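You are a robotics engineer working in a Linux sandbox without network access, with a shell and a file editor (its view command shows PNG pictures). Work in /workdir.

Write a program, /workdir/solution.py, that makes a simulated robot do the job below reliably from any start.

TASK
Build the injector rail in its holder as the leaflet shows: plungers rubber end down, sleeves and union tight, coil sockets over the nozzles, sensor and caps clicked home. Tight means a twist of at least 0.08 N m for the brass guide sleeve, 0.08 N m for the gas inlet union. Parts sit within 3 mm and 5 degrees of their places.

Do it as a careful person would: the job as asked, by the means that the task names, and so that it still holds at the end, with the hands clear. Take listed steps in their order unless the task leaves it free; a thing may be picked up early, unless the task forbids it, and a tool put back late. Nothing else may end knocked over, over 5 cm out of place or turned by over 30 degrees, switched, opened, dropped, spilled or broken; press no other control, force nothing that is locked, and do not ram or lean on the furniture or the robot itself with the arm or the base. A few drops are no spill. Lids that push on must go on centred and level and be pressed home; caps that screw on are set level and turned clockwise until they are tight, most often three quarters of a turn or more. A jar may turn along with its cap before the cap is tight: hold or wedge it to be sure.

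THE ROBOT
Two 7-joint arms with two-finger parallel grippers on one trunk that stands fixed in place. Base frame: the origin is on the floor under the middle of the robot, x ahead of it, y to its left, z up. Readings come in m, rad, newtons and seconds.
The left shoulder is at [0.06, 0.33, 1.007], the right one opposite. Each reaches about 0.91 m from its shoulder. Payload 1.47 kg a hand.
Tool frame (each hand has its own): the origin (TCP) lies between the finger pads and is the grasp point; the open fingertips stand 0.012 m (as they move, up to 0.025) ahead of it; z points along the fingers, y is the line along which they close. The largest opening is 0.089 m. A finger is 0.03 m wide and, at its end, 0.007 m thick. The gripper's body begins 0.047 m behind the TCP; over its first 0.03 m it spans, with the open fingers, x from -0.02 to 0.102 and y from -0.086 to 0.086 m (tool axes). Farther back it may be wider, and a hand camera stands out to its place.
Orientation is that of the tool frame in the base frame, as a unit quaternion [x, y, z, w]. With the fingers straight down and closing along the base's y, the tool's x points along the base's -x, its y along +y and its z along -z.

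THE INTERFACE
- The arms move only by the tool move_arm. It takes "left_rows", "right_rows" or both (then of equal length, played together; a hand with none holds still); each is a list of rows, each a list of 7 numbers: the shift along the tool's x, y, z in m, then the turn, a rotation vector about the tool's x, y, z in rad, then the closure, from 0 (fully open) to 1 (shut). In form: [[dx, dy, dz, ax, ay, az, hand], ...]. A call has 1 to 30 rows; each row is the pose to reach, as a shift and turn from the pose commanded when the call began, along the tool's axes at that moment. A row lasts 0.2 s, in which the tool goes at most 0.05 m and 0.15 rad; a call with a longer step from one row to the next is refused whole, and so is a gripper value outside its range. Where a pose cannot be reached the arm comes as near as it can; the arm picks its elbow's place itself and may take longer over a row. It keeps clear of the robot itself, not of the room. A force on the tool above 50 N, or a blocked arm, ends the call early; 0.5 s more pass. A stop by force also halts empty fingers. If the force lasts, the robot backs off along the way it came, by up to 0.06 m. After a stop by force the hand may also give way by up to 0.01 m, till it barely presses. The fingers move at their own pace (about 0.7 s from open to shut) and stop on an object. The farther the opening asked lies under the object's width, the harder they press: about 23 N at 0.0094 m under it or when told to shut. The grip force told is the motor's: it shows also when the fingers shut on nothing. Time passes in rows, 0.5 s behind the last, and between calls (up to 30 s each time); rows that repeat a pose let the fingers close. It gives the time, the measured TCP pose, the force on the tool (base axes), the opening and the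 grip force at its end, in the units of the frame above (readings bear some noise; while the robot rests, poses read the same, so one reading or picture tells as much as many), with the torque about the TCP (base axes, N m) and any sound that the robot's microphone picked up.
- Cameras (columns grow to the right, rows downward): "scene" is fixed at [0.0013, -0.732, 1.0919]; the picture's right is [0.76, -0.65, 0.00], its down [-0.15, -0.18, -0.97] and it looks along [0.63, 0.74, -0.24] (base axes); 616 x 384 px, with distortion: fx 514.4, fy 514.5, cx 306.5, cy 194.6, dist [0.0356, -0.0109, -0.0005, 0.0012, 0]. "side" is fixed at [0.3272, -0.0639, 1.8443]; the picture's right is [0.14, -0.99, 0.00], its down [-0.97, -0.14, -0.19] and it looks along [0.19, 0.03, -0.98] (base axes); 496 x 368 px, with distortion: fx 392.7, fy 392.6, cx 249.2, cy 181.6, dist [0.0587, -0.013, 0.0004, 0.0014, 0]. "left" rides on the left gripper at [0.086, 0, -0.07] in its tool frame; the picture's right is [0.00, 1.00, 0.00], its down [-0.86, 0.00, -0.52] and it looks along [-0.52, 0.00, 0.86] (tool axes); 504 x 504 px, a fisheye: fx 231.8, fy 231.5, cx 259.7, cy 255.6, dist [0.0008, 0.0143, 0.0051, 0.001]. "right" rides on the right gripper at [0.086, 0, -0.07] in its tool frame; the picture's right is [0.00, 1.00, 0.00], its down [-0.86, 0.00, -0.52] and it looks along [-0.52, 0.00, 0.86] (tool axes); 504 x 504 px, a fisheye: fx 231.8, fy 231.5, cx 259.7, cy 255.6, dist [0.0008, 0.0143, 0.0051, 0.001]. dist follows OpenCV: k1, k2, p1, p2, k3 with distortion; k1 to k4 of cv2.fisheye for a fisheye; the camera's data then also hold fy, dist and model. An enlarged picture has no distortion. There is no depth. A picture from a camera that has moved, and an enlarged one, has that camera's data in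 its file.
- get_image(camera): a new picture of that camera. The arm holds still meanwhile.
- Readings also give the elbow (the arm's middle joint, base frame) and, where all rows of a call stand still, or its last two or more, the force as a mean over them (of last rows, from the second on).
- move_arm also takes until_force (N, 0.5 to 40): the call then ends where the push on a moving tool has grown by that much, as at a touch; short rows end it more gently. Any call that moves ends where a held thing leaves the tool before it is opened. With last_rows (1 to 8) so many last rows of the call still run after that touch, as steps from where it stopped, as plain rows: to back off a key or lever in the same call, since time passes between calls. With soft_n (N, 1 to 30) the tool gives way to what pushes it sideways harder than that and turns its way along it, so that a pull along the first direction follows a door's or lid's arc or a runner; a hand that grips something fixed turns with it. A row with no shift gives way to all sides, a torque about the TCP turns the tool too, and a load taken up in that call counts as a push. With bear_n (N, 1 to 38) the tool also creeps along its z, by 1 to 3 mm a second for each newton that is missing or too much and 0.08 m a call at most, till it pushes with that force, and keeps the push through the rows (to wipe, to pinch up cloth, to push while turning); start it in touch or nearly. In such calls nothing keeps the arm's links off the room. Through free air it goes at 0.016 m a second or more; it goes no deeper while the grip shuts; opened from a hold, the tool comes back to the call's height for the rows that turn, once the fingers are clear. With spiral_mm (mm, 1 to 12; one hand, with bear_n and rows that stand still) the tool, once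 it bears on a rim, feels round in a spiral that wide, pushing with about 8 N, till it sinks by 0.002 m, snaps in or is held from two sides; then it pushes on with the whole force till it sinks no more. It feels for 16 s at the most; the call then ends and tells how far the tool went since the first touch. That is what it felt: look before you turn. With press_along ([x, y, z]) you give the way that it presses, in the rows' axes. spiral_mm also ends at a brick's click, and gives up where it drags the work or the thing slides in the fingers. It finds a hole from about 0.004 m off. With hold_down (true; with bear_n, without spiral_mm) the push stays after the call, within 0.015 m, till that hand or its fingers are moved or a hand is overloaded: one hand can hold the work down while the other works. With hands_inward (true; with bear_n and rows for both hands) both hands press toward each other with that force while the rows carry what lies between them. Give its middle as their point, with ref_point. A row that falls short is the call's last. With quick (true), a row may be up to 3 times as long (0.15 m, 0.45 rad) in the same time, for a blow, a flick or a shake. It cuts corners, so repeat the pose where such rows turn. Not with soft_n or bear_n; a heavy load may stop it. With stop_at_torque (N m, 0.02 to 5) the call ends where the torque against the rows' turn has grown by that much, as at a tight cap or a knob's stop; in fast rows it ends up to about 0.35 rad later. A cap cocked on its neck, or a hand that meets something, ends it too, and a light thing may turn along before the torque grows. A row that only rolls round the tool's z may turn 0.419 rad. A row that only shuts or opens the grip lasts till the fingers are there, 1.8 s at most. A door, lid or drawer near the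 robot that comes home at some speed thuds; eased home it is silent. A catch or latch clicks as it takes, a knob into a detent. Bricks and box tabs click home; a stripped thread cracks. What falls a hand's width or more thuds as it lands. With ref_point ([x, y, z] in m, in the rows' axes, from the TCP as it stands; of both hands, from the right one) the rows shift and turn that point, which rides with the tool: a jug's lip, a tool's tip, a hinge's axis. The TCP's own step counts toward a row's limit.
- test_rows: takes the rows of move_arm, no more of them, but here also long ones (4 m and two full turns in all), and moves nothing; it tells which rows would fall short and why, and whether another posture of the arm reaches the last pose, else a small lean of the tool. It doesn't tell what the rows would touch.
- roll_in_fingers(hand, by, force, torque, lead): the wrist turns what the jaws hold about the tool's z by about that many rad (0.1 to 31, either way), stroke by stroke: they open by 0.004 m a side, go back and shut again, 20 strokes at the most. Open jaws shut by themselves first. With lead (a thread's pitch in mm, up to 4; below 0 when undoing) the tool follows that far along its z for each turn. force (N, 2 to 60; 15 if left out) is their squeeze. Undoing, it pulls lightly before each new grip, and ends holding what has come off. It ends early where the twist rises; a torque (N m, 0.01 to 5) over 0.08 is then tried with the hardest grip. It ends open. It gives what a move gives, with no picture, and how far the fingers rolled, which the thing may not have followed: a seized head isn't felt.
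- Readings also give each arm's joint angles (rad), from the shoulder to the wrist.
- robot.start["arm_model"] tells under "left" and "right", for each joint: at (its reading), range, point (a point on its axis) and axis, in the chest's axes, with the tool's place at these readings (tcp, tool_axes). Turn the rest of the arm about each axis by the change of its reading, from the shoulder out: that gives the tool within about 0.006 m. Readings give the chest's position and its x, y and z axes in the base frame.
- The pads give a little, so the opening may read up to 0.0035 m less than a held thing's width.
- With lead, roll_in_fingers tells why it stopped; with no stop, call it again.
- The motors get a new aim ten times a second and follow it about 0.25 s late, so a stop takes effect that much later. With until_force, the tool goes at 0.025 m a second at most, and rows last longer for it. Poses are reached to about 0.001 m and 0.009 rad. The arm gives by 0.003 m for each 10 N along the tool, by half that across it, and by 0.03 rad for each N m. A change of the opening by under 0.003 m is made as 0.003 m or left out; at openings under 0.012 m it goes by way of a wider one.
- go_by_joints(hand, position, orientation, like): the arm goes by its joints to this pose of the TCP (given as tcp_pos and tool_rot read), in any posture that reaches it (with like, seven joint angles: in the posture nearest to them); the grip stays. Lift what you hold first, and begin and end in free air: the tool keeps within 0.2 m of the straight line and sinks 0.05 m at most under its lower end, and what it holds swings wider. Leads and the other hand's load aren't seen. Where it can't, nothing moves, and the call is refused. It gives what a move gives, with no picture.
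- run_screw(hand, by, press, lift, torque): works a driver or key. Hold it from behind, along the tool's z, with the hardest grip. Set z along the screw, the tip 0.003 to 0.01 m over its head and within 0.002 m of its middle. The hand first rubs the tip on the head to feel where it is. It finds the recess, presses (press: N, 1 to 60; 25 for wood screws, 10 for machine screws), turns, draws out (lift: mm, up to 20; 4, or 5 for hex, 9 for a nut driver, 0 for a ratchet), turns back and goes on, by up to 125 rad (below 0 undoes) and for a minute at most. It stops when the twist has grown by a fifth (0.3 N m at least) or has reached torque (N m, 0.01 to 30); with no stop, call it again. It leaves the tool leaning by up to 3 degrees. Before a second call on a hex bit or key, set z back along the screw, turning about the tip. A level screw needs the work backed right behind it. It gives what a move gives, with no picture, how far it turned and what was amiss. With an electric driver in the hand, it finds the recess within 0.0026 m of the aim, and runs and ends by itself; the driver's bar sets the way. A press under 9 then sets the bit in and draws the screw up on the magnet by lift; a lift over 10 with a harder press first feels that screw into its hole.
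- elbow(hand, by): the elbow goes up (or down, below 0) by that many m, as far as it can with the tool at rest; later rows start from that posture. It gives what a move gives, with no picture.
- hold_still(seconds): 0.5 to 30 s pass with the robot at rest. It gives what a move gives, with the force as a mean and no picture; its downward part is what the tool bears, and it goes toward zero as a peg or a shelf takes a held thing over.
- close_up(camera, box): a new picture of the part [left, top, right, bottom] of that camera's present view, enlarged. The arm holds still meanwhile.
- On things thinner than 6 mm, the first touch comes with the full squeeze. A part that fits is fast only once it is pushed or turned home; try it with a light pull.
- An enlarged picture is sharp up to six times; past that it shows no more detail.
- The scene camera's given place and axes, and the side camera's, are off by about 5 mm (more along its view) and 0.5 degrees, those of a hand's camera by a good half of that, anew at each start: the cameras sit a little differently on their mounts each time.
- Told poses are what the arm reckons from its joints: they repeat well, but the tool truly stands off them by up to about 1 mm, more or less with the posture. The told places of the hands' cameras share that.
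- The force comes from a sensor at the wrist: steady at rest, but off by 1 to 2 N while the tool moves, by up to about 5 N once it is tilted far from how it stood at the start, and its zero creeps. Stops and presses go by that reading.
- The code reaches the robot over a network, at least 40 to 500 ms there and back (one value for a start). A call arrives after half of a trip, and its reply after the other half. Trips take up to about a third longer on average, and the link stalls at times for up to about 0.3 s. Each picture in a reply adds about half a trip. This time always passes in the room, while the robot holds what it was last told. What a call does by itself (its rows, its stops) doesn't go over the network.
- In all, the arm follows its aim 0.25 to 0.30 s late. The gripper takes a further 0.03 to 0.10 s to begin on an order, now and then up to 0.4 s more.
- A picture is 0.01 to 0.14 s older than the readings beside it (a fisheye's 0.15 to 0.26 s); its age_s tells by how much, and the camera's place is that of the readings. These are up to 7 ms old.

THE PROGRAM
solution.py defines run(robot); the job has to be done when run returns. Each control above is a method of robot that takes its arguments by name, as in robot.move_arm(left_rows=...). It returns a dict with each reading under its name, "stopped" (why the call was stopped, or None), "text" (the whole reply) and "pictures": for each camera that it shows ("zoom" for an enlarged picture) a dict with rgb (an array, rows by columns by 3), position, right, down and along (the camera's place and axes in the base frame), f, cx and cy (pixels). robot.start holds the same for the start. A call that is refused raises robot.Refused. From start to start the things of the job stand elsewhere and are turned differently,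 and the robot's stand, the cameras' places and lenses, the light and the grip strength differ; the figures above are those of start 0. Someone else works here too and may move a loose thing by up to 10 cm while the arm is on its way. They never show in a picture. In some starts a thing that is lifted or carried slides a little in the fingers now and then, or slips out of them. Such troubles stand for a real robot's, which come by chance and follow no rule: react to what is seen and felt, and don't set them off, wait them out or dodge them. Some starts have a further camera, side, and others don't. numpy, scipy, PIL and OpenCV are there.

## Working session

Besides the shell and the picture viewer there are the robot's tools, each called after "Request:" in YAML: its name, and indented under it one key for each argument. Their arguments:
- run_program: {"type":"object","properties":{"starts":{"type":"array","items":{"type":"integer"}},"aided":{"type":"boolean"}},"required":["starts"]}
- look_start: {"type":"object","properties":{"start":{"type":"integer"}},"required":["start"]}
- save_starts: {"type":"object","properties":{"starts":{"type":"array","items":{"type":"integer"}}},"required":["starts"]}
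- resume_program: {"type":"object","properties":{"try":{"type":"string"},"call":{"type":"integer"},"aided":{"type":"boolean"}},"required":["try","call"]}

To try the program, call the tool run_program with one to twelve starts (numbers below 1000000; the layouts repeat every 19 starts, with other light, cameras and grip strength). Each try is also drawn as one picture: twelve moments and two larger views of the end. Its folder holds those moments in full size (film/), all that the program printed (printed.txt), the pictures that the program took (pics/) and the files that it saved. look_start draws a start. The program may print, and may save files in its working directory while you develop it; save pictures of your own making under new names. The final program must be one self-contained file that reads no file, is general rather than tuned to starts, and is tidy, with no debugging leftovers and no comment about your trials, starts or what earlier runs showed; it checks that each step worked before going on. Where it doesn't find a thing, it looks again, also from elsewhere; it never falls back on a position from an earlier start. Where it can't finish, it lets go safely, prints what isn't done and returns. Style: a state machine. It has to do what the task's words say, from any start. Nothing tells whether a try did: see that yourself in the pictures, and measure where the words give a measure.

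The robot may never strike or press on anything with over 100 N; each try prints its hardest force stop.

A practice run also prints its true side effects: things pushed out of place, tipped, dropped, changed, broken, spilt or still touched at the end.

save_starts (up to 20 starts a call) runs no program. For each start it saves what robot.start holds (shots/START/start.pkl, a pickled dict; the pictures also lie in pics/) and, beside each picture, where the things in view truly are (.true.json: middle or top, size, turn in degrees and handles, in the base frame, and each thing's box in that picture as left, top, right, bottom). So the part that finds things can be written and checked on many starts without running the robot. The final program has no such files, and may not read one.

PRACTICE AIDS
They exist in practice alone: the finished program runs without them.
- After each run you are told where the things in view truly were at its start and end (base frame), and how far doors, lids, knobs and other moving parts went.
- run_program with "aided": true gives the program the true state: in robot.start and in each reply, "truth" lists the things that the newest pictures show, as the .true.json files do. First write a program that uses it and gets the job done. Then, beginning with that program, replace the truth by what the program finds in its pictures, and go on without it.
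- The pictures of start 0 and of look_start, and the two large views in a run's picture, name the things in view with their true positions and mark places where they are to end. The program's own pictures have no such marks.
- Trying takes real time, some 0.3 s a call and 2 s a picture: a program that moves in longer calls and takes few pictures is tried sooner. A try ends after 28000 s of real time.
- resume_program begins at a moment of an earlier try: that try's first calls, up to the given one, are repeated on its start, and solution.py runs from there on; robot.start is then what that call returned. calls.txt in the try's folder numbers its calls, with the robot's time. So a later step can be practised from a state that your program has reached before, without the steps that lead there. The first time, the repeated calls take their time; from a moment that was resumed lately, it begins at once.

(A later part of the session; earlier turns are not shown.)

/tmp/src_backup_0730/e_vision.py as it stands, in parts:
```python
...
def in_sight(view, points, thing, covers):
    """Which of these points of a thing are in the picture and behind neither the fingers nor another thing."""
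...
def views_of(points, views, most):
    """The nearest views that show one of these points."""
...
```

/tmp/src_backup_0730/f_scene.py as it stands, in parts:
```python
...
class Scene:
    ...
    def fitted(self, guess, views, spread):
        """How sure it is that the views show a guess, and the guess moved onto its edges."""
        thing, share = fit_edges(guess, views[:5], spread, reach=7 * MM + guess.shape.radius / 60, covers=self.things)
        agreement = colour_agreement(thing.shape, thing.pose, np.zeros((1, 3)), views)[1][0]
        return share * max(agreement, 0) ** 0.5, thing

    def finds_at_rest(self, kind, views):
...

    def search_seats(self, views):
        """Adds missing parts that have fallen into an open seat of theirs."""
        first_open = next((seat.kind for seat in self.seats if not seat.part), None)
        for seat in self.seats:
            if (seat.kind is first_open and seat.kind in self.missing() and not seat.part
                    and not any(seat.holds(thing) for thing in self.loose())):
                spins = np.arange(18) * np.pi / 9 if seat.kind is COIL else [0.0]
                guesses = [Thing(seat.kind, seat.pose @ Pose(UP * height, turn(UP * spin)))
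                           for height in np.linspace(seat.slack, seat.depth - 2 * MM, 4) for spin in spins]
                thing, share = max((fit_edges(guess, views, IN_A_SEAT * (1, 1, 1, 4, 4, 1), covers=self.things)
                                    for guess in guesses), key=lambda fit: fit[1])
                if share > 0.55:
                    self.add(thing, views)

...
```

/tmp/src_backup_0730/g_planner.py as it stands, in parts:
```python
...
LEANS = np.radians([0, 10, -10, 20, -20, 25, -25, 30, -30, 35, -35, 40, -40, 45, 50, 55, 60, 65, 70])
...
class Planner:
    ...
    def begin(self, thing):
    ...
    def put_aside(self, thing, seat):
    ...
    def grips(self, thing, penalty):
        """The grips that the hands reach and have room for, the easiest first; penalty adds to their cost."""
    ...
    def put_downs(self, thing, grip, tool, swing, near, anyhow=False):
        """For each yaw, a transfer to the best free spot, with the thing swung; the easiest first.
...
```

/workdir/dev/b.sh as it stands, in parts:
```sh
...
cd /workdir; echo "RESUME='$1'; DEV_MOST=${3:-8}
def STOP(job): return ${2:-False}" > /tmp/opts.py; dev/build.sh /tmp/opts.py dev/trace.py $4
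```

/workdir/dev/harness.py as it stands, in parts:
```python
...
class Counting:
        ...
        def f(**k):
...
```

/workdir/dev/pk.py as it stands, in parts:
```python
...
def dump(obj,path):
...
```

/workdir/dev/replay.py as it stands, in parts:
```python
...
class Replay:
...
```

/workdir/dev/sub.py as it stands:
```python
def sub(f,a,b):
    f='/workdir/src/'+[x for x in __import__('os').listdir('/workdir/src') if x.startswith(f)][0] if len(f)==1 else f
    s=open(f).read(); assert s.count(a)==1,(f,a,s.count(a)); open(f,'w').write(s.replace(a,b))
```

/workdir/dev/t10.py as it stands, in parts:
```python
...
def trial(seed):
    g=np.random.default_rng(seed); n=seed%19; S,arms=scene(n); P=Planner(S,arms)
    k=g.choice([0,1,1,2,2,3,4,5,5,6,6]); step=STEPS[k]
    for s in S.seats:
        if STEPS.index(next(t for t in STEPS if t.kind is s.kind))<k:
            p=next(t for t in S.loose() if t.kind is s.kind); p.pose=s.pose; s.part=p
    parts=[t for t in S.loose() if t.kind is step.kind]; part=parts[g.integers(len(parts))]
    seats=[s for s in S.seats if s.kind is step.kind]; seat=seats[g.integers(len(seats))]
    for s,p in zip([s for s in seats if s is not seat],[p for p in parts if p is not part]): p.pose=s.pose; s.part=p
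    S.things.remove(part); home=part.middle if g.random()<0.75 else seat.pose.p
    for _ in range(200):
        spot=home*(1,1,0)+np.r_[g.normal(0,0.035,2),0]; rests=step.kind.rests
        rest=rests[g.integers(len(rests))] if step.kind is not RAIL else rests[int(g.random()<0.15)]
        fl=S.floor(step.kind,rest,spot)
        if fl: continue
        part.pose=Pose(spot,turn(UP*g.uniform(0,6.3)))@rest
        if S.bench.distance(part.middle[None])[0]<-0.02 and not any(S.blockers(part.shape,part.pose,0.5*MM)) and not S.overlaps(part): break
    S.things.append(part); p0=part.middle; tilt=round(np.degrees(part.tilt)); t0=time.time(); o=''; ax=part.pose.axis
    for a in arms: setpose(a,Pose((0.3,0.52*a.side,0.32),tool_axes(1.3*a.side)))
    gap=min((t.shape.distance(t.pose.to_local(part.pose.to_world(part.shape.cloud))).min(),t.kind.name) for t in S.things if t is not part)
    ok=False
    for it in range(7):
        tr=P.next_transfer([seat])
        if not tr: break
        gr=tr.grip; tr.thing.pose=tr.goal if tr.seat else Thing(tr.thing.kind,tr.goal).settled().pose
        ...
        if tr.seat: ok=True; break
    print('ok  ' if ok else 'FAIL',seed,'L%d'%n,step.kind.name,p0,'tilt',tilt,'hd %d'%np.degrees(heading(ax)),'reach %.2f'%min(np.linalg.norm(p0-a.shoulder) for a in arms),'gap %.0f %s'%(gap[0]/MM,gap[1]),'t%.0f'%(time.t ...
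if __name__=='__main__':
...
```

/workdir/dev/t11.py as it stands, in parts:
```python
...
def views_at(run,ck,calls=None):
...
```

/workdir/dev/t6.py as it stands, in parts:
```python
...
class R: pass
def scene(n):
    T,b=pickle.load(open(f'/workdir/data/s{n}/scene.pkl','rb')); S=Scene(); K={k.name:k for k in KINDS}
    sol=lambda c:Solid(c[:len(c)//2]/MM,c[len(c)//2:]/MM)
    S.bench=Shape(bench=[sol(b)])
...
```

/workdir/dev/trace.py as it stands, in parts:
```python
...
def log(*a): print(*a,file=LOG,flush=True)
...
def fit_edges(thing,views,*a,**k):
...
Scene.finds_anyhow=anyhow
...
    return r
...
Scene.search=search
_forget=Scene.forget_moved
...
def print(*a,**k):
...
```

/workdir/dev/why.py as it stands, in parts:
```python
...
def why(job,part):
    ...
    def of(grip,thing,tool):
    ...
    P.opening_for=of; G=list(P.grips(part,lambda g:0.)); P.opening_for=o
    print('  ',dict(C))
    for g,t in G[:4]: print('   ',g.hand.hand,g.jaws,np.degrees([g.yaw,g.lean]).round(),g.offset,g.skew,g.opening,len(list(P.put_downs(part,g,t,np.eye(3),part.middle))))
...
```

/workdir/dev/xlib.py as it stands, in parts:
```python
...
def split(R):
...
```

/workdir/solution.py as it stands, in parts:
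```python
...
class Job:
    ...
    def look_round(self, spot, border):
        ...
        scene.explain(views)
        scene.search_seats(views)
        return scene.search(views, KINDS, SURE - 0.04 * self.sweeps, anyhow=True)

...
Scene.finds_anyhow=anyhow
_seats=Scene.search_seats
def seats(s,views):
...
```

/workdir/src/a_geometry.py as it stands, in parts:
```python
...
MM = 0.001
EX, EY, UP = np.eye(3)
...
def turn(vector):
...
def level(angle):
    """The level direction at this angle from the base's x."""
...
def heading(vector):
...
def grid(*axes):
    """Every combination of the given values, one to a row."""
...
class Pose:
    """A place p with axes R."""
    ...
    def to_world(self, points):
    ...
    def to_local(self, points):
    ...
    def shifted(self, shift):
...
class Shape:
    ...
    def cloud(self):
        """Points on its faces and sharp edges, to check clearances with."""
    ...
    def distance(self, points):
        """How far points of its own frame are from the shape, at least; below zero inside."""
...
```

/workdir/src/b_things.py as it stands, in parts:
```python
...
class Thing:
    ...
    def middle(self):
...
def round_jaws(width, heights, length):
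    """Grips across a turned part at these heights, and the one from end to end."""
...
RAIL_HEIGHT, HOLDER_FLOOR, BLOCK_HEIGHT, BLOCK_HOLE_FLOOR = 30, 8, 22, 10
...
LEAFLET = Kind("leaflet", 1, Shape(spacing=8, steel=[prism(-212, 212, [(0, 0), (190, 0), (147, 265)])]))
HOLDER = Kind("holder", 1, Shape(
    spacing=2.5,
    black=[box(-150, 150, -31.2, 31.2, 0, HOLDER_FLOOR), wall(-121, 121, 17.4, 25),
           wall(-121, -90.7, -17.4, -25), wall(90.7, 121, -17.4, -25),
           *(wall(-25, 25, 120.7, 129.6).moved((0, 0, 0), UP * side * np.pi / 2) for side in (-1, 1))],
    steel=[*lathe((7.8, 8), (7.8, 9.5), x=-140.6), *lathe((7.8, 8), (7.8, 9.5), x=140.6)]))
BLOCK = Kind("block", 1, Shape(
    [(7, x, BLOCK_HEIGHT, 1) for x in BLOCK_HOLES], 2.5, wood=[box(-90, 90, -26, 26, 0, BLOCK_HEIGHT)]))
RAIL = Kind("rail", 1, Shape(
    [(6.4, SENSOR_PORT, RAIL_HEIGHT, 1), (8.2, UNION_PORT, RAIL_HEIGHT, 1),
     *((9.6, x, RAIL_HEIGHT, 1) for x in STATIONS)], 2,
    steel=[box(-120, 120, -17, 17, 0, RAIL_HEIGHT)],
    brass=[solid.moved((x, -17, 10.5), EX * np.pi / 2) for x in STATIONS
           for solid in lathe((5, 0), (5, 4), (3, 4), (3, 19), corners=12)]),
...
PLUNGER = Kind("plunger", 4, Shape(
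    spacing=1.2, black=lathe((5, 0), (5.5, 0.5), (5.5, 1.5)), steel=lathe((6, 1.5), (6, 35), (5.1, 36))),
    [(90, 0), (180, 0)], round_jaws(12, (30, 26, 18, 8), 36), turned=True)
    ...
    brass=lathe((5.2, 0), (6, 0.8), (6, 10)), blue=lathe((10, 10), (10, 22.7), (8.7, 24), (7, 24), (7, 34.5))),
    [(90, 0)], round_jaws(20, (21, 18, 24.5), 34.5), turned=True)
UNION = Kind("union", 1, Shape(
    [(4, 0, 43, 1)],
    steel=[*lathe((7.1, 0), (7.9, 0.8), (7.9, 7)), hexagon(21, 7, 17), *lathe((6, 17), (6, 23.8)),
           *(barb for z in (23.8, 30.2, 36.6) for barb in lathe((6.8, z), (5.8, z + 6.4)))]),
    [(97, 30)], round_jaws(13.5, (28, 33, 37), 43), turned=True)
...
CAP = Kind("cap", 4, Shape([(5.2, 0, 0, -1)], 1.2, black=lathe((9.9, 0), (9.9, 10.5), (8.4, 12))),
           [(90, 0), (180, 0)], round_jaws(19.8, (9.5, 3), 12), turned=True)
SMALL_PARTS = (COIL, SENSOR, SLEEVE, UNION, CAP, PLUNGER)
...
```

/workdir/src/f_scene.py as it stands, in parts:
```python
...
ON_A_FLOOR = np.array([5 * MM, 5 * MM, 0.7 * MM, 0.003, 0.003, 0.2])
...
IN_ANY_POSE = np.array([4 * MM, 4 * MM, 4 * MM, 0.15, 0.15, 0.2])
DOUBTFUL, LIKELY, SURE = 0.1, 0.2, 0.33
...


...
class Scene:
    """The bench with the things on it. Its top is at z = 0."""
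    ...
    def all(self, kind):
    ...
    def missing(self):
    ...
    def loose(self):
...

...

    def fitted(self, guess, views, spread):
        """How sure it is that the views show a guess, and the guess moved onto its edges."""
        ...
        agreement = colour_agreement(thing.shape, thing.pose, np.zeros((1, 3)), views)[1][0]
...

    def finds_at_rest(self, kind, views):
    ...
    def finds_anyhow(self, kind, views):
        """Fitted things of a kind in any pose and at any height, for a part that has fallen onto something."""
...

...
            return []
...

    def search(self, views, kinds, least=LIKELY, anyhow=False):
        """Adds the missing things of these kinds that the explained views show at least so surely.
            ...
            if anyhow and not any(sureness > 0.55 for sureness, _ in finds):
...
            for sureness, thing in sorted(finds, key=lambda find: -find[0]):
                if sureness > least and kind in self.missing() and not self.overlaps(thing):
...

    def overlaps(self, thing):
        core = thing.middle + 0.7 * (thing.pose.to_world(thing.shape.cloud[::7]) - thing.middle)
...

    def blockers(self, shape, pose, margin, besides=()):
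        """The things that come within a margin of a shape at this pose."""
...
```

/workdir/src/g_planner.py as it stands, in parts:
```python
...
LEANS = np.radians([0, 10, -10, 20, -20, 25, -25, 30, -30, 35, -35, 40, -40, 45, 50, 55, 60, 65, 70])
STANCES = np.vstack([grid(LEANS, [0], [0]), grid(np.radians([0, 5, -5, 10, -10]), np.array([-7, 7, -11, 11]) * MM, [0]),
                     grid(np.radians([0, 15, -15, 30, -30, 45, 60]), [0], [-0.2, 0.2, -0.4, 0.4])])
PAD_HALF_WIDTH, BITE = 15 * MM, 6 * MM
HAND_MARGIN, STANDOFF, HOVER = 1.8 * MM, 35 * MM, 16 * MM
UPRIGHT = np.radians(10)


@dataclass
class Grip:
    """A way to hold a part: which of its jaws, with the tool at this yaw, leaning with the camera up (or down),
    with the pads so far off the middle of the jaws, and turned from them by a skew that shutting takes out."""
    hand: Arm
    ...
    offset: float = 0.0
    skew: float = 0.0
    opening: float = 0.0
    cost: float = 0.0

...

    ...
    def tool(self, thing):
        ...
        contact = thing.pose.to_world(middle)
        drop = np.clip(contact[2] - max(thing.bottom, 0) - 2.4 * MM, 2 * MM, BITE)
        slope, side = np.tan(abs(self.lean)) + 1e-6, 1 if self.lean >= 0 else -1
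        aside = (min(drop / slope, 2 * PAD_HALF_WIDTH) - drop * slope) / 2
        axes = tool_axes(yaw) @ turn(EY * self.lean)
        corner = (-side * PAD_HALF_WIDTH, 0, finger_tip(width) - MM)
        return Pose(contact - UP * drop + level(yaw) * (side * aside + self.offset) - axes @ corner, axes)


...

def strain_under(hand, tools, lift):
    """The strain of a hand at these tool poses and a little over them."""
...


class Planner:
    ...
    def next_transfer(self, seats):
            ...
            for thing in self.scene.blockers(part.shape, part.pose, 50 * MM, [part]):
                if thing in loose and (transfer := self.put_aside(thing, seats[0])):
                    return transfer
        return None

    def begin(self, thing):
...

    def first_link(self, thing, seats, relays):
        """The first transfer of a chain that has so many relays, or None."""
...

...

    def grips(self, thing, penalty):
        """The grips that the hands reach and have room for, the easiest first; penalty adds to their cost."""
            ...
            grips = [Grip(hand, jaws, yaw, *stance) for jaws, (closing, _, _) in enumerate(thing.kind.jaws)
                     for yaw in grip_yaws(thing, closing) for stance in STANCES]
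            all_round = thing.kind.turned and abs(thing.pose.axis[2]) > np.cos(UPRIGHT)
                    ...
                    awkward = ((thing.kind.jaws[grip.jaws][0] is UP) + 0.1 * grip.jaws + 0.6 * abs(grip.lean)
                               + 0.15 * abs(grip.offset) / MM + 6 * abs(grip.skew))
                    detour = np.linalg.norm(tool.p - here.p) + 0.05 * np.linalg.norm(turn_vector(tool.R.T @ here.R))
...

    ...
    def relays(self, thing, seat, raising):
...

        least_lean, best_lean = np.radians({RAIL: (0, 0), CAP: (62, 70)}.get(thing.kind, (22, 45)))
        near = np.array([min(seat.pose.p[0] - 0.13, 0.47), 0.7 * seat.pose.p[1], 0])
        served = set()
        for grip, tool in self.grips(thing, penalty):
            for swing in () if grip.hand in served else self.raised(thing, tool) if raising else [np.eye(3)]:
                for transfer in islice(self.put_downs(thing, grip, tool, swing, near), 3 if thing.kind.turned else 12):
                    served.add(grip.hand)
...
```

```bash
cd /workdir; python - <<'E'
exec(open('dev/sub.py').read())
sub('f','''        return share * max(agreement, 0) ** 0.5, thing
''','''        return share * max(agreement, 0) ** 0.5 * self.exposure(thing, views), thing
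''')
sub('f','''    def fitted(self, guess, views, spread):''','''    def exposure(self, thing, views):
        """How much of a thing the views show together, up to 1."""
        points = thing.pose.to_world(thing.shape.cloud[::20])
        return min(1.0, sum(in_sight(view, points, thing, self.things).mean() for view in views))

    def fitted(self, guess, views, spread):''')
s=open('src/f_scene.py').read()
a=s.index('    def search_seats('); b=s.index('    def overlaps(')
s=s[:a]+s[b:]
s=s.replace('''    def search(self, views, kinds''','''    def finds_on_rail(self, kind, views):
        """Steel does not stand out from the rail by its colour. So a steel part that stands in an open seat or
        lies on top of the rail is sought by its edges alone."""
        rail = self.seats[0].part
        if not rail or kind not in (PLUNGER, UNION):
            return []
        standing = [seat.pose @ Pose(UP * seat.slack) for seat in self.seats if seat.kind is kind and not seat.part]
        lying = [rail.pose @ Pose(np.array([x, y, RAIL_HEIGHT]) * MM, turn(UP * yaw)) @ kind.rests[1]
                 for x, y, yaw in grid(np.arange(-115, 116, 10), (-10, 0, 10), np.arange(17) * 2 * np.pi / 17)]
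        fits = [fit_edges(guess, near, ON_A_FLOOR, reach=7 * MM, covers=self.things)
                for guess in (Thing(kind, pose) for pose in lying)
                if (near := views_of(guess.middle[None], views, 2)) and not self.overlaps(guess)]
        guesses = [Thing(kind, pose) for pose in standing] + [fit[0] for fit in sorted(fits, key=lambda fit: -fit[1])[:20]]
        fits = [fit_edges(guess, views, IN_ANY_POSE / 2, covers=self.things) for guess in guesses]
        return [(share * self.exposure(thing, views) - EDGES_BY_CHANCE, thing) for thing, share in fits]

    def search(self, views, kinds''')
s=s.replace('''                finds += self.finds_anyhow(kind, views)
''','''                finds += self.finds_anyhow(kind, views) + self.finds_on_rail(kind, views)
''')
s=s.replace('DOUBTFUL, LIKELY, SURE = 0.1, 0.2, 0.33\n','DOUBTFUL, LIKELY, SURE = 0.1, 0.2, 0.33\nEDGES_BY_CHANCE = 0.36\n')
open('src/f_scene.py','w').write(s)
sub('i','        scene.search_seats(views)\n','')
s=open('dev/trace.py').read(); a=s.index('_seats=Scene.search_seats'); b=s.index('Scene.search=search')
s=s[:a]+'''_onrail=Scene.finds_on_rail
def onrail(s,kind,views):
    r=_onrail(s,kind,views)
    if r: b=max(r,key=lambda f:f[0]); log('    onrail %.2f'%b[0],b[1].middle,round(np.degrees(b[1].tilt)))
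    return r
Scene.finds_on_rail=onrail
'''+s[b:]
open('dev/trace.py','w').write(s)
E
cat > dev/t15.py <<'E'
exec(open('/workdir/dev/t11.py').read().split("if __name__")[0])
for a in sys.argv[1:]:
    run,ck,n=a.split(':'); ck=int(ck); R=Replay(run,ck); cs=[c for c in sorted(R.pics) if c>ck]
    for i in range(int(n)):
        job,V=views_at(run,ck,cs[3*i:3*i+3]); S=job.scene; k=S.missing()[0]; t=time.time()
        F=sorted(S.finds_on_rail(k,V),key=lambda f:-f[0]); o=[f for f in F if np.linalg.norm(f[1].middle-F[0][1].middle)>0.012]
        print(a,i,k.name,'f %.0f'%V[0].f,*['%.2f %s %d;'%(f[0],S.all(RAIL)[0].pose.to_local(f[1].middle).round(3)/MM,np.degrees(f[1].tilt)) for f in F[:1]+o[:1]],'t%.0f'%(time.time()-t),flush=True)
E
grep -h -B3 "^SEARCH" runs/031_start38/trace.txt runs/031_start49/trace.txt runs/031_start56/trace.txt runs/031_start41/trace.txt| grep -E -A2 "a (plunger|union)" | grep SEARCH | awk '{print $3}' | tr '\n' ' '
python dev/t15.py 031_start44:171:3 031_start49:557:2 & python dev/t15.py 031_start45:350:3 031_start38:742:1 ; wait
```

```text
155 187 267 370 742 557 140 359 419 031_start45:350:3 0 plunger f 385 0.32 [29. -2. 35.] 80; 0.07 [44.  7. 36.] 90; t36
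031_start44:171:3 0 plunger f 387 0.32 [  4. -12.  36.] 88; 0.28 [116.   0.  27.] 91; t38
031_start44:171:3 1 plunger f 1016 0.36 [  4. -12.  37.] 90; 0.13 [23.  1. 29.] 3; t18
031_start45:350:3 1 plunger f 384 0.32 [29. -2. 34.] 78; 0.14 [-80.   0.  36.] 91; t23
031_start45:350:3 2 plunger f 388 0.39 [30. -2. 35.] 101; 0.11 [72.  1. 36.] 92; t26
031_start44:171:3 2 plunger f 387 0.32 [  5. -12.  36.] 89; 0.06 [103.  11.  32.] 91; t31
031_start38:742:1 0 union f 352 -0.07 [-48.   5.  41.] 100; -0.15 [106.  -0.  48.] 2; t20
031_start49:557:2 0 union f 362 0.05 [-74.  13.  40.] 92; -0.01 [106.  -3.  37.] 99; t21
031_start49:557:2 1 union f 374 0.01 [43. -6. 38.] 90; -0.05 [117.  -4.  40.] 93; t14
```

```bash
cd /workdir; sed -i 's/EDGES_BY_CHANCE = 0.36/EDGES_BY_CHANCE = 0.35/' src/f_scene.py; sed -i 's/sol=lambda c:Solid(c\[:len(c)\/\/2\]\/MM,c\[len(c)\/\/2:\]\/MM)/sol=lambda c:Solid(c\/MM)/' dev/t6.py
python - <<'E'
s=open('/workdir/dev/t10.py').read()
a=s.index('    S.things.remove(part); home='); b=s.index('    S.things.append(part); p0=')
s=s[:a]+'''    S.things.remove(part); home=part.middle; want=g.choice(['holder','holder','holder','block','leaflet','part'])
    hit=lambda: next(S.blockers(part.shape,part.pose,0.3*MM),None) or next((t for t in S.things if t.kind in(HOLDER,BLOCK,LEAFLET) and t.shape.distance(t.pose.to_local(part.pose.to_world(part.shape.cloud[::3]))).min()<0.3*MM),None)
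    for _ in range(3000):
        spot=np.r_[g.uniform(0.4,0.85),g.uniform(-0.35,0.35),0]; rests=step.kind.rests
        rest=rests[1] if step.kind.turned and (step.kind is not CAP or g.random()<0.5) else rests[g.integers(len(rests))]
        T=[t for t in S.things if t.kind.name==want or want=='part' and t.kind in SMALL_PARTS and t in S.loose()]; T=T[g.integers(len(T))]
        if T.shape.distance(T.pose.to_local(spot[None]+UP*0.004))[0]>0.06: continue
        yaw=heading(T.pose.R[:,0])+g.integers(4)*np.pi/2+g.normal(0,0.05) if g.random()<0.7 else g.uniform(0,6.3)
        part.pose=Pose(spot,turn(UP*yaw))@rest
        if hit() or S.overlaps(part): continue
        d=level(yaw+np.pi/2)
        for i in range(60):
            part.pose=part.pose.shifted(d*MM); h=hit()
            if h: part.pose=part.pose.shifted(-d*0.7*MM); break
        if h and (h is T or T.kind is HOLDER and h.kind is RAIL) and S.bench.distance(part.middle[None])[0]<-0.02 and (T.kind is not LEAFLET or T.pose.to_local(part.middle)[1]<0): break
    pickle.dump((n,k,part.pose.p,part.pose.R),open('/tmp/hard%d.pkl'%seed,'wb'))
'''+s[b:]
s=s.replace("g.choice([0,1,1,2,2,3,4,5,5,6,6])","g.choice([1,1,2,2,3,4,5,6,6])").replace("'t%.0f'%(time.time()-t0),o","'H',S.all(HOLDER)[0].pose.to_local(p0)[:2].round(3)/MM,'t%.0f'%(time.time()-t0),o")
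open('/workdir/dev/t16.py','w').write(s)
E
python dev/t16.py "range(0,80,2)" > /tmp/a.txt 2>&1 & python dev/t16.py "range(1,80,2)" > /tmp/b.txt 2>&1; wait; cat /tmp/a.txt /tmp/b.txt | grep -c ^ok; cat /tmp/a.txt /tmp/b.txt | grep -v ^ok | sed -E 's/ +/ /g' | cut -c1-150
```

```text
26
FAIL 0 L0 cap [0.64 0. 0.01] tilt 90 hd -153 reach 0.72 gap 0 holder H [ 45. -41.] t7 
FAIL 6 L6 sensor [0.7 0.26 0.01] tilt 90 hd 94 reach 0.69 gap 1 block H [-162. 116.] t2 
Traceback (most recent call last):
 File "/workdir/dev/t16.py", line 40, in <module>
 for s in eval(sys.argv[1]): trial(s)
 ~~~~~^^^
 File "/workdir/dev/t16.py", line 17, in trial
 T=[t for t in S.things if t.kind.name==want or want=='part' and t.kind in SMALL_PARTS and t in S.loose()]; T=T[g.integers(len(T))]
 ~~~~~~~~~~^^^^^^^^
 File "numpy/random/_generator.pyx", line 677, in numpy.random._generator.Generator.integers
 File "numpy/random/_bounded_integers.pyx", line 1334, in numpy.random._bounded_integers._rand_int64
ValueError: high <= 0
Traceback (most recent call last):
 File "/workdir/dev/t16.py", line 40, in <module>
 for s in eval(sys.argv[1]): trial(s)
 ~~~~~^^^
 File "/workdir/dev/t16.py", line 17, in trial
 T=[t for t in S.things if t.kind.name==want or want=='part' and t.kind in SMALL_PARTS and t in S.loose()]; T=T[g.integers(len(T))]
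 ~~~~~~~~~~^^^^^^^^
 File "numpy/random/_generator.pyx", line 677, in numpy.random._generator.Generator.integers
 File "numpy/random/_bounded_integers.pyx", line 1334, in numpy.random._bounded_integers._rand_int64
ValueError: high <= 0
```

```bash
cd /workdir; sed -i "s/and t in S.loose()\]; T=T/and t in S.loose()] or S.all(HOLDER); T=T/" dev/t16.py; cat > dev/par.sh <<'E'
#!/bin/bash
# par.sh script list-expr : run on two cores
python $1 "list($2)[::2]" > /tmp/a.txt 2>&1 & python $1 "list($2)[1::2]" > /tmp/b.txt 2>&1; wait; cat /tmp/a.txt /tmp/b.txt | sed -E 's/ +/ /g' > /tmp/ab.txt
E
chmod +x dev/par.sh; dev/par.sh dev/t16.py "range(100)"; grep -c ^ok /tmp/ab.txt; grep -v ^ok /tmp/ab.txt | cut -c1-150
```

```text
84
FAIL 0 L0 cap [0.64 0. 0.01] tilt 90 hd -153 reach 0.72 gap 0 holder H [ 45. -41.] t5 
FAIL 6 L6 sensor [0.7 0.26 0.01] tilt 90 hd 94 reach 0.69 gap 1 block H [-162. 116.] t4 
FAIL 52 L14 cap [0.55 0.35 0.01] tilt 90 hd -61 reach 0.55 gap 1 block H [-201. 13.] t5 
FAIL 66 L9 cap [ 0.79 -0.03 0.01] tilt 90 hd -90 reach 0.83 gap 0 leaflet H [ 80. 152.] t1 
FAIL 76 L0 union [0.83 0.06 0.01] tilt 97 hd -85 reach 0.85 gap 0 leaflet H [ -9. 141.] t1 
FAIL 96 L1 cap [0.77 0.02 0.01] tilt 90 hd -94 reach 0.82 gap 1 leaflet H [-67. 137.] t1 
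FAIL 29 L10 cap [0.76 0.17 0.01] tilt 90 hd 30 reach 0.76 gap 0 block H [-171. 123.] t4 
FAIL 35 L16 plunger [ 0.73 -0.03 0.01] tilt 90 hd 119 reach 0.78 gap 1 holder H [-22. 45.] t5 
FAIL 43 L5 sensor [0.69 0.3 0.01] tilt 90 hd -45 reach 0.68 gap -0 block H [-204. 54.] t7 
FAIL 61 L4 sleeve [ 0.85 -0.16 0.01] tilt 96 hd -78 reach 0.85 gap 0 leaflet H [106. 163.] t1 
FAIL 63 L6 sensor [0.7 0.21 0.01] tilt 90 hd 4 reach 0.70 gap 0 block H [-110. 118.] t3 
FAIL 73 L16 cap [ 0.73 -0.13 0.01] tilt 90 hd 51 reach 0.74 gap 0 holder H [77. 43.] t2 
FAIL 75 L18 union [0.69 0.11 0.01] tilt 97 hd 176 reach 0.72 gap 0 holder H [-56. 56.] t3 
FAIL 89 L13 cap [0.81 0.09 0.01] tilt 90 hd -88 reach 0.83 gap 1 leaflet H [-87. 179.] t0 
FAIL 93 L17 cap [0.77 0.21 0.01] tilt 90 hd -3 reach 0.76 gap 0 block H [-212. 181.] t1 
FAIL 99 L4 cap [0.62 0.28 0.01] tilt 90 hd 136 reach 0.62 gap 0 block H [-328. -64.] t3 
```

```bash
cd /workdir; python - <<'E'
exec(open('dev/sub.py').read())
sub('g','''STANCES = np.vstack([grid(LEANS, [0], [0]), grid(np.radians([0, 5, -5, 10, -10]), np.array([-7, 7, -11, 11]) * MM, [0]),
                     grid(np.radians([0, 15, -15, 30, -30, 45, 60]), [0], [-0.2, 0.2, -0.4, 0.4])])
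PAD_HALF_WIDTH, BITE = 15 * MM, 6 * MM
''','''PAD_HALF_WIDTH, BITE = 15 * MM, 6 * MM
# The lean, offset, skew and bite of grips: the usual ones, and those that are left for a part in a tight corner.
STANCES = np.vstack([grid(LEANS, [0], [0], [BITE]),
                     grid(np.radians([0, 5, -5, 10, -10]), (-0.45, 0.45, -0.75, 0.75), [0], [BITE]),
                     grid(np.radians([0, 15, -15, 30, -30, 45, 60]), [0], (-0.2, 0.2, -0.4, 0.4), [BITE])])
ODD_STANCES = grid(LEANS, (0, -0.5, 0.5, -0.85, 0.85), (0, -0.25, 0.25, -0.5, 0.5, -0.7, 0.7), (BITE, 2.5 * MM))
''')
sub('g','''    with the pads so far off the middle of the jaws, and turned from them by a skew that shutting takes out."""''','''    with the pads offset toward their edge (at 1), turned from the jaws by a skew that shutting takes out,
    and reaching under them by the bite."""''')
sub('g','''    skew: float = 0.0
''','''    skew: float = 0.0
    bite: float = BITE
''')
sub('g','2 * MM, BITE)\n        slope','2 * MM, self.bite)\n        slope')
sub('g','''        aside = (min(drop / slope, 2 * PAD_HALF_WIDTH) - drop * slope) / 2
''','''        ahead, behind = min(drop / slope, 2 * PAD_HALF_WIDTH), drop * slope
        aside = side * (ahead - behind) / 2 + self.offset * (ahead + behind) / 2
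''')
sub('g','level(yaw) * (side * aside + self.offset) - axes','level(yaw) * aside - axes')
sub('g','+ 0.15 * abs(grip.offset) / MM + 6 * abs(grip.skew))','+ 2.2 * abs(grip.offset) + 6 * abs(grip.skew) + (grip.bite < BITE))')
sub('g','def grips(self, thing, penalty):','def grips(self, thing, penalty, stances=STANCES):')
sub('g','for stance in STANCES]','for stance in stances]')
sub('g','''                if thing in loose and (transfer := self.put_aside(thing, seats[0])):
                    return transfer
        return None
''','''                if thing in loose and (transfer := self.put_aside(thing, seats[0])):
                    return transfer
        return next(filter(None, (self.rescue(part, seats[0]) for part in parts)), None)
''')
sub('g','''    def first_link(''','''    def rescue(self, thing, seat):
        """A transfer by any grip at all that gets a thing out of a tight corner."""
        self.begin(thing)
        for grip, tool in self.grips(thing, lambda _: 0.0, ODD_STANCES):
            for transfer in self.put_downs(thing, grip, tool, np.eye(3), spot_before(seat), anyhow=True):
                return transfer
        return None

    def first_link(''')
sub('g','''        near = np.array([min(seat.pose.p[0] - 0.13, 0.47), 0.7 * seat.pose.p[1], 0])
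''','')
sub('g','self.put_downs(thing, grip, tool, swing, near), 3 if','self.put_downs(thing, grip, tool, swing, spot_before(seat)), 3 if')
sub('g','''def strain_under(''','''def spot_before(seat):
    """Where a part is best set down on its way to a seat."""
    return np.array([min(seat.pose.p[0] - 0.13, 0.47), 0.7 * seat.pose.p[1], 0])


def strain_under(''')
sub('b','[(90, 0)], round_jaws(20, (21, 18, 24.5), 34.5), turned=True)','[(90, 0)], [*round_jaws(20, (21, 18, 24.5), 34.5), (None, 14, (0, 0, 31)), (None, 12, (0, 0, 3.5))], turned=True)')
E
dev/par.sh dev/t16.py "[0,6,52,66,76,96,29,35,43,61,63,73,75,89,93,99]"; cut -c1-150 /tmp/ab.txt; sed -i "s/^    print('  ',dict(C))/    print('  ',C.most_common(5))/" dev/why.py;  python dev/why.py 031_start40:497 031_start48:982 031_start38:765 031_start49:615 | grep -E "tilt|next"
```

```text
ok 0 L0 cap [0.64 0. 0.01] tilt 90 hd -153 reach 0.72 gap 0 holder H [ 45. -41.] t16 l(0,-10) l(0,70) l(0,0)
ok 52 L14 cap [0.55 0.35 0.01] tilt 90 hd -61 reach 0.55 gap 1 block H [-201. 13.] t12 l(2,0) r(0,70) l(0,0)
ok 76 L0 union [0.83 0.06 0.01] tilt 97 hd -85 reach 0.85 gap 0 leaflet H [ -9. 141.] t4 l(3,40) r(1,55) r(0,0)
ok 29 L10 cap [0.76 0.17 0.01] tilt 90 hd 30 reach 0.76 gap 0 block H [-171. 123.] t10 l(0,10) r(0,0) l(0,70) r(0,0)
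ok 43 L5 sensor [0.69 0.3 0.01] tilt 90 hd -45 reach 0.68 gap -0 block H [-204. 54.] t2 l(5,0) l(2,-40) l(0,0)
ok 63 L6 sensor [0.7 0.21 0.01] tilt 90 hd 4 reach 0.70 gap 0 block H [-110. 118.] t13 l(0,10) l(2,-40) l(0,0)
FAIL 75 L18 union [0.69 0.11 0.01] tilt 97 hd 176 reach 0.72 gap 0 holder H [-56. 56.] t22 
ok 93 L17 cap [0.77 0.21 0.01] tilt 90 hd -3 reach 0.76 gap 0 block H [-212. 181.] t8 l(2,-20) r(0,70) r(0,0)
FAIL 6 L6 sensor [0.7 0.26 0.01] tilt 90 hd 94 reach 0.69 gap 1 block H [-162. 116.] t30 
ok 66 L9 cap [ 0.79 -0.03 0.01] tilt 90 hd -90 reach 0.83 gap 0 leaflet H [ 80. 152.] t4 l(2,45) l(0,0) r(0,70) l(0,0)
ok 96 L1 cap [0.77 0.02 0.01] tilt 90 hd -94 reach 0.82 gap 1 leaflet H [-67. 137.] t3 r(2,40) l(0,65) r(0,0)
ok 35 L16 plunger [ 0.73 -0.03 0.01] tilt 90 hd 119 reach 0.78 gap 1 holder H [-22. 45.] t21 r(4,20) r(0,-35) r(0,0)
FAIL 61 L4 sleeve [ 0.85 -0.16 0.01] tilt 96 hd -78 reach 0.85 gap 0 leaflet H [106. 163.] t4 
ok 73 L16 cap [ 0.73 -0.13 0.01] tilt 90 hd 51 reach 0.74 gap 0 holder H [77. 43.] t16 r(2,10) r(0,0) r(0,70) r(0,0)
ok 89 L13 cap [0.81 0.09 0.01] tilt 90 hd -88 reach 0.83 gap 1 leaflet H [-87. 179.] t2 r(2,55) l(0,70) l(0,0)
ok 99 L4 cap [0.62 0.28 0.01] tilt 90 hd 136 reach 0.62 gap 0 block H [-328. -64.] t11 l(2,0) r(0,70) r(0,0)
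sensor [0.56 0.26 0.02] tilt 48.0 head -0.0 bottom 0.6943561894038963 in holder [-157.9   -23.58   16.04]
   next ('sensor', array([0.41, 0.12, 0.  ])) 16.730252981185913
cap [0.68 0.09 0.01] tilt 148.0 head -177.0 bottom -0.32590273988649526 in holder [-88.41  40.17   9.13]
   next None 16.378225564956665
union [ 0.82 -0.04  0.01] tilt 97.0 head 29.0 bottom -0.6887085812891363 in holder [ 83.58 133.77   9.17]
   next ('union', array([ 0.56, -0.1 ,  0.01])) 2.231074333190918
union [ 0.86 -0.1   0.01] tilt 97.0 head 151.0 bottom 0.9218506494557149 in holder [193.35 179.49  11.1 ]
   next None 2.0738937854766846
```

```bash
cd /workdir && ls && wc -l src/*.py && cat dev/par.sh && cat dev/t4.py && cat dev/t6.py && nproc
```

```text
__pycache__
data
dev
pics
runs
shots
solution.py
src
start0
   218 src/a_geometry.py
   232 src/b_things.py
   169 src/c_arm.py
   217 src/d_camera.py
   183 src/e_vision.py
   265 src/f_scene.py
   285 src/g_planner.py
   241 src/h_hand.py
   364 src/i_job.py
     6 src/z_run.py
  2180 total
#!/bin/bash
# par.sh script list-expr : run on two cores
python $1 "list($2)[::2]" > /tmp/a.txt 2>&1 & python $1 "list($2)[1::2]" > /tmp/b.txt 2>&1; wait; cat /tmp/a.txt /tmp/b.txt | sed -E 's/ +/ /g' > /tmp/ab.txt
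exec(open('/workdir/dev/lib.py').read())
TN={'injector rail':RAIL,'injector plunger':PLUNGER,'injector coil':COIL,'brass guide sleeve':SLEEVE,'coil retaining cap':CAP}
def run(n,verbose):
    V=load(n); t=time.time(); S=Scene(); S.outline_bench(V); S.find_leaflet(V); S.explain(V); S.search(V,KINDS[1:4]); S.outline_clutter(V); S.search(V,SMALL_PARTS); t=time.time()-t
    bad=[]
    for T in truth(n):
        k=TN[T['name']]; c=np.array(T['centre'])-[0,0,.74]; mid=lambda x:x.pose.to_world((x.shape.corners.min(0)+x.shape.corners.max(0))/2); th=min(S.all(k),key=lambda x:np.linalg.norm(mid(x)-c),default=None)
        if th is None: bad.append((k.name,'none')); continue
        e=np.linalg.norm(mid(th)-c)*1000; ey=0
        if k in(RAIL,COIL): ey=(np.degrees(heading(th.pose.R[:,0]))-T['yaw']+180)%360-180
        if k is SLEEVE or k is PLUNGER and 1<th.tilt<2: ey=(np.degrees(heading(th.pose.axis))-T['yaw']+180)%360-180
        if e>2.5 or abs(ey)>4: bad.append((k.name,c,round(float(e),1),round(ey)))
    print(n,'t %.0f'%t,[k.name for k in S.missing()],bad,end='')
    print(' tilts',*[x.kind.name[:3]+str(round(np.degrees(x.tilt))) for x in S.things if x.kind in(CAP,COIL,PLUNGER,RAIL) and x.tilt>.2],'clutter',sum(x.kind.name=='clutter' for x in S.things),end='')
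    print()
    pickle.dump(([(x.kind.name,x.pose.p,x.pose.R,x.shape.corners) for x in S.things],S.bench.corners),open(f'/workdir/data/s{n}/scene.pkl','wb'))
    return V,S
if __name__=='__main__':
    ns=eval(sys.argv[1])
    for n in ns: V,S=run(n,len(ns)==1)
    if len(ns)==1: mont([draw(V[i],S.things) for i in (1,2,3,4,14,15,16,17)],4,size=480)
exec(open('/workdir/dev/lib.py').read())
class R: pass
def scene(n):
    T,b=pickle.load(open(f'/workdir/data/s{n}/scene.pkl','rb')); S=Scene(); K={k.name:k for k in KINDS}
    sol=lambda c:Solid(c/MM)
    S.bench=Shape(bench=[sol(b)])
    for nm,p,Rm,c in T: S.things.append(Thing(K.get(nm) or Kind('clutter',0,Shape(spacing=5,steel=[sol(c)])),Pose(p,Rm)))
    st=pickle.load(open(f'/workdir/shots/{n}/start.pkl','rb')); r=R(); r.start=st
    return S,[Arm(r,h,st) for h in HANDS]
def setpose(a,p):
    a.readings[a.hand+'_tcp_pos']=p.p+UP*0.74; a.readings[a.hand+'_tool_rot']=Rotation.from_matrix(p.R).as_quat()
def go(n):
    S,arms=scene(n); P=Planner(S,arms); out=[]; t0=time.time()
    for step in STEPS:
        o=step.kind.name[:3]+':'
        for it in range(16):
            seats=[s for s in S.seats if s.kind is step.kind and not s.part]
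            if not seats: break
            tr=P.next_transfer(seats)
            if not tr: o+=' FAIL'+str([p.middle for p in S.loose() if p.kind is step.kind]); break
            g=tr.grip; tr.thing.pose=tr.goal
            for a in arms: setpose(a,tr.tool_at_goal if a is g.hand else Pose((0.3,0.52*a.side,0.32),tool_axes(1.3*a.side)))
            o+=' '+('['+tr.thing.kind.name[:3]+']' if tr.thing.kind is not step.kind else '')+g.hand.hand[0]+('' if tr.seat else '(%d,%d,%d%s)'%(g.jaws,round(np.degrees(g.lean)),round(np.degrees(angle_between(tr.tool_at_goal.axis,-UP))),' o%d'%round(g.offset/MM) if g.offset else ''))+('!' if g.opening<g.width(tr.thing)+.007 else '')
            if tr.seat: tr.seat.part=tr.thing; o+=';'
        out.append(o)
    print(n,'t%.0f'%(time.time()-t0),' '.join(out),flush=True)
if __name__=='__main__':
  for n in eval(sys.argv[1]): go(n)
2
```

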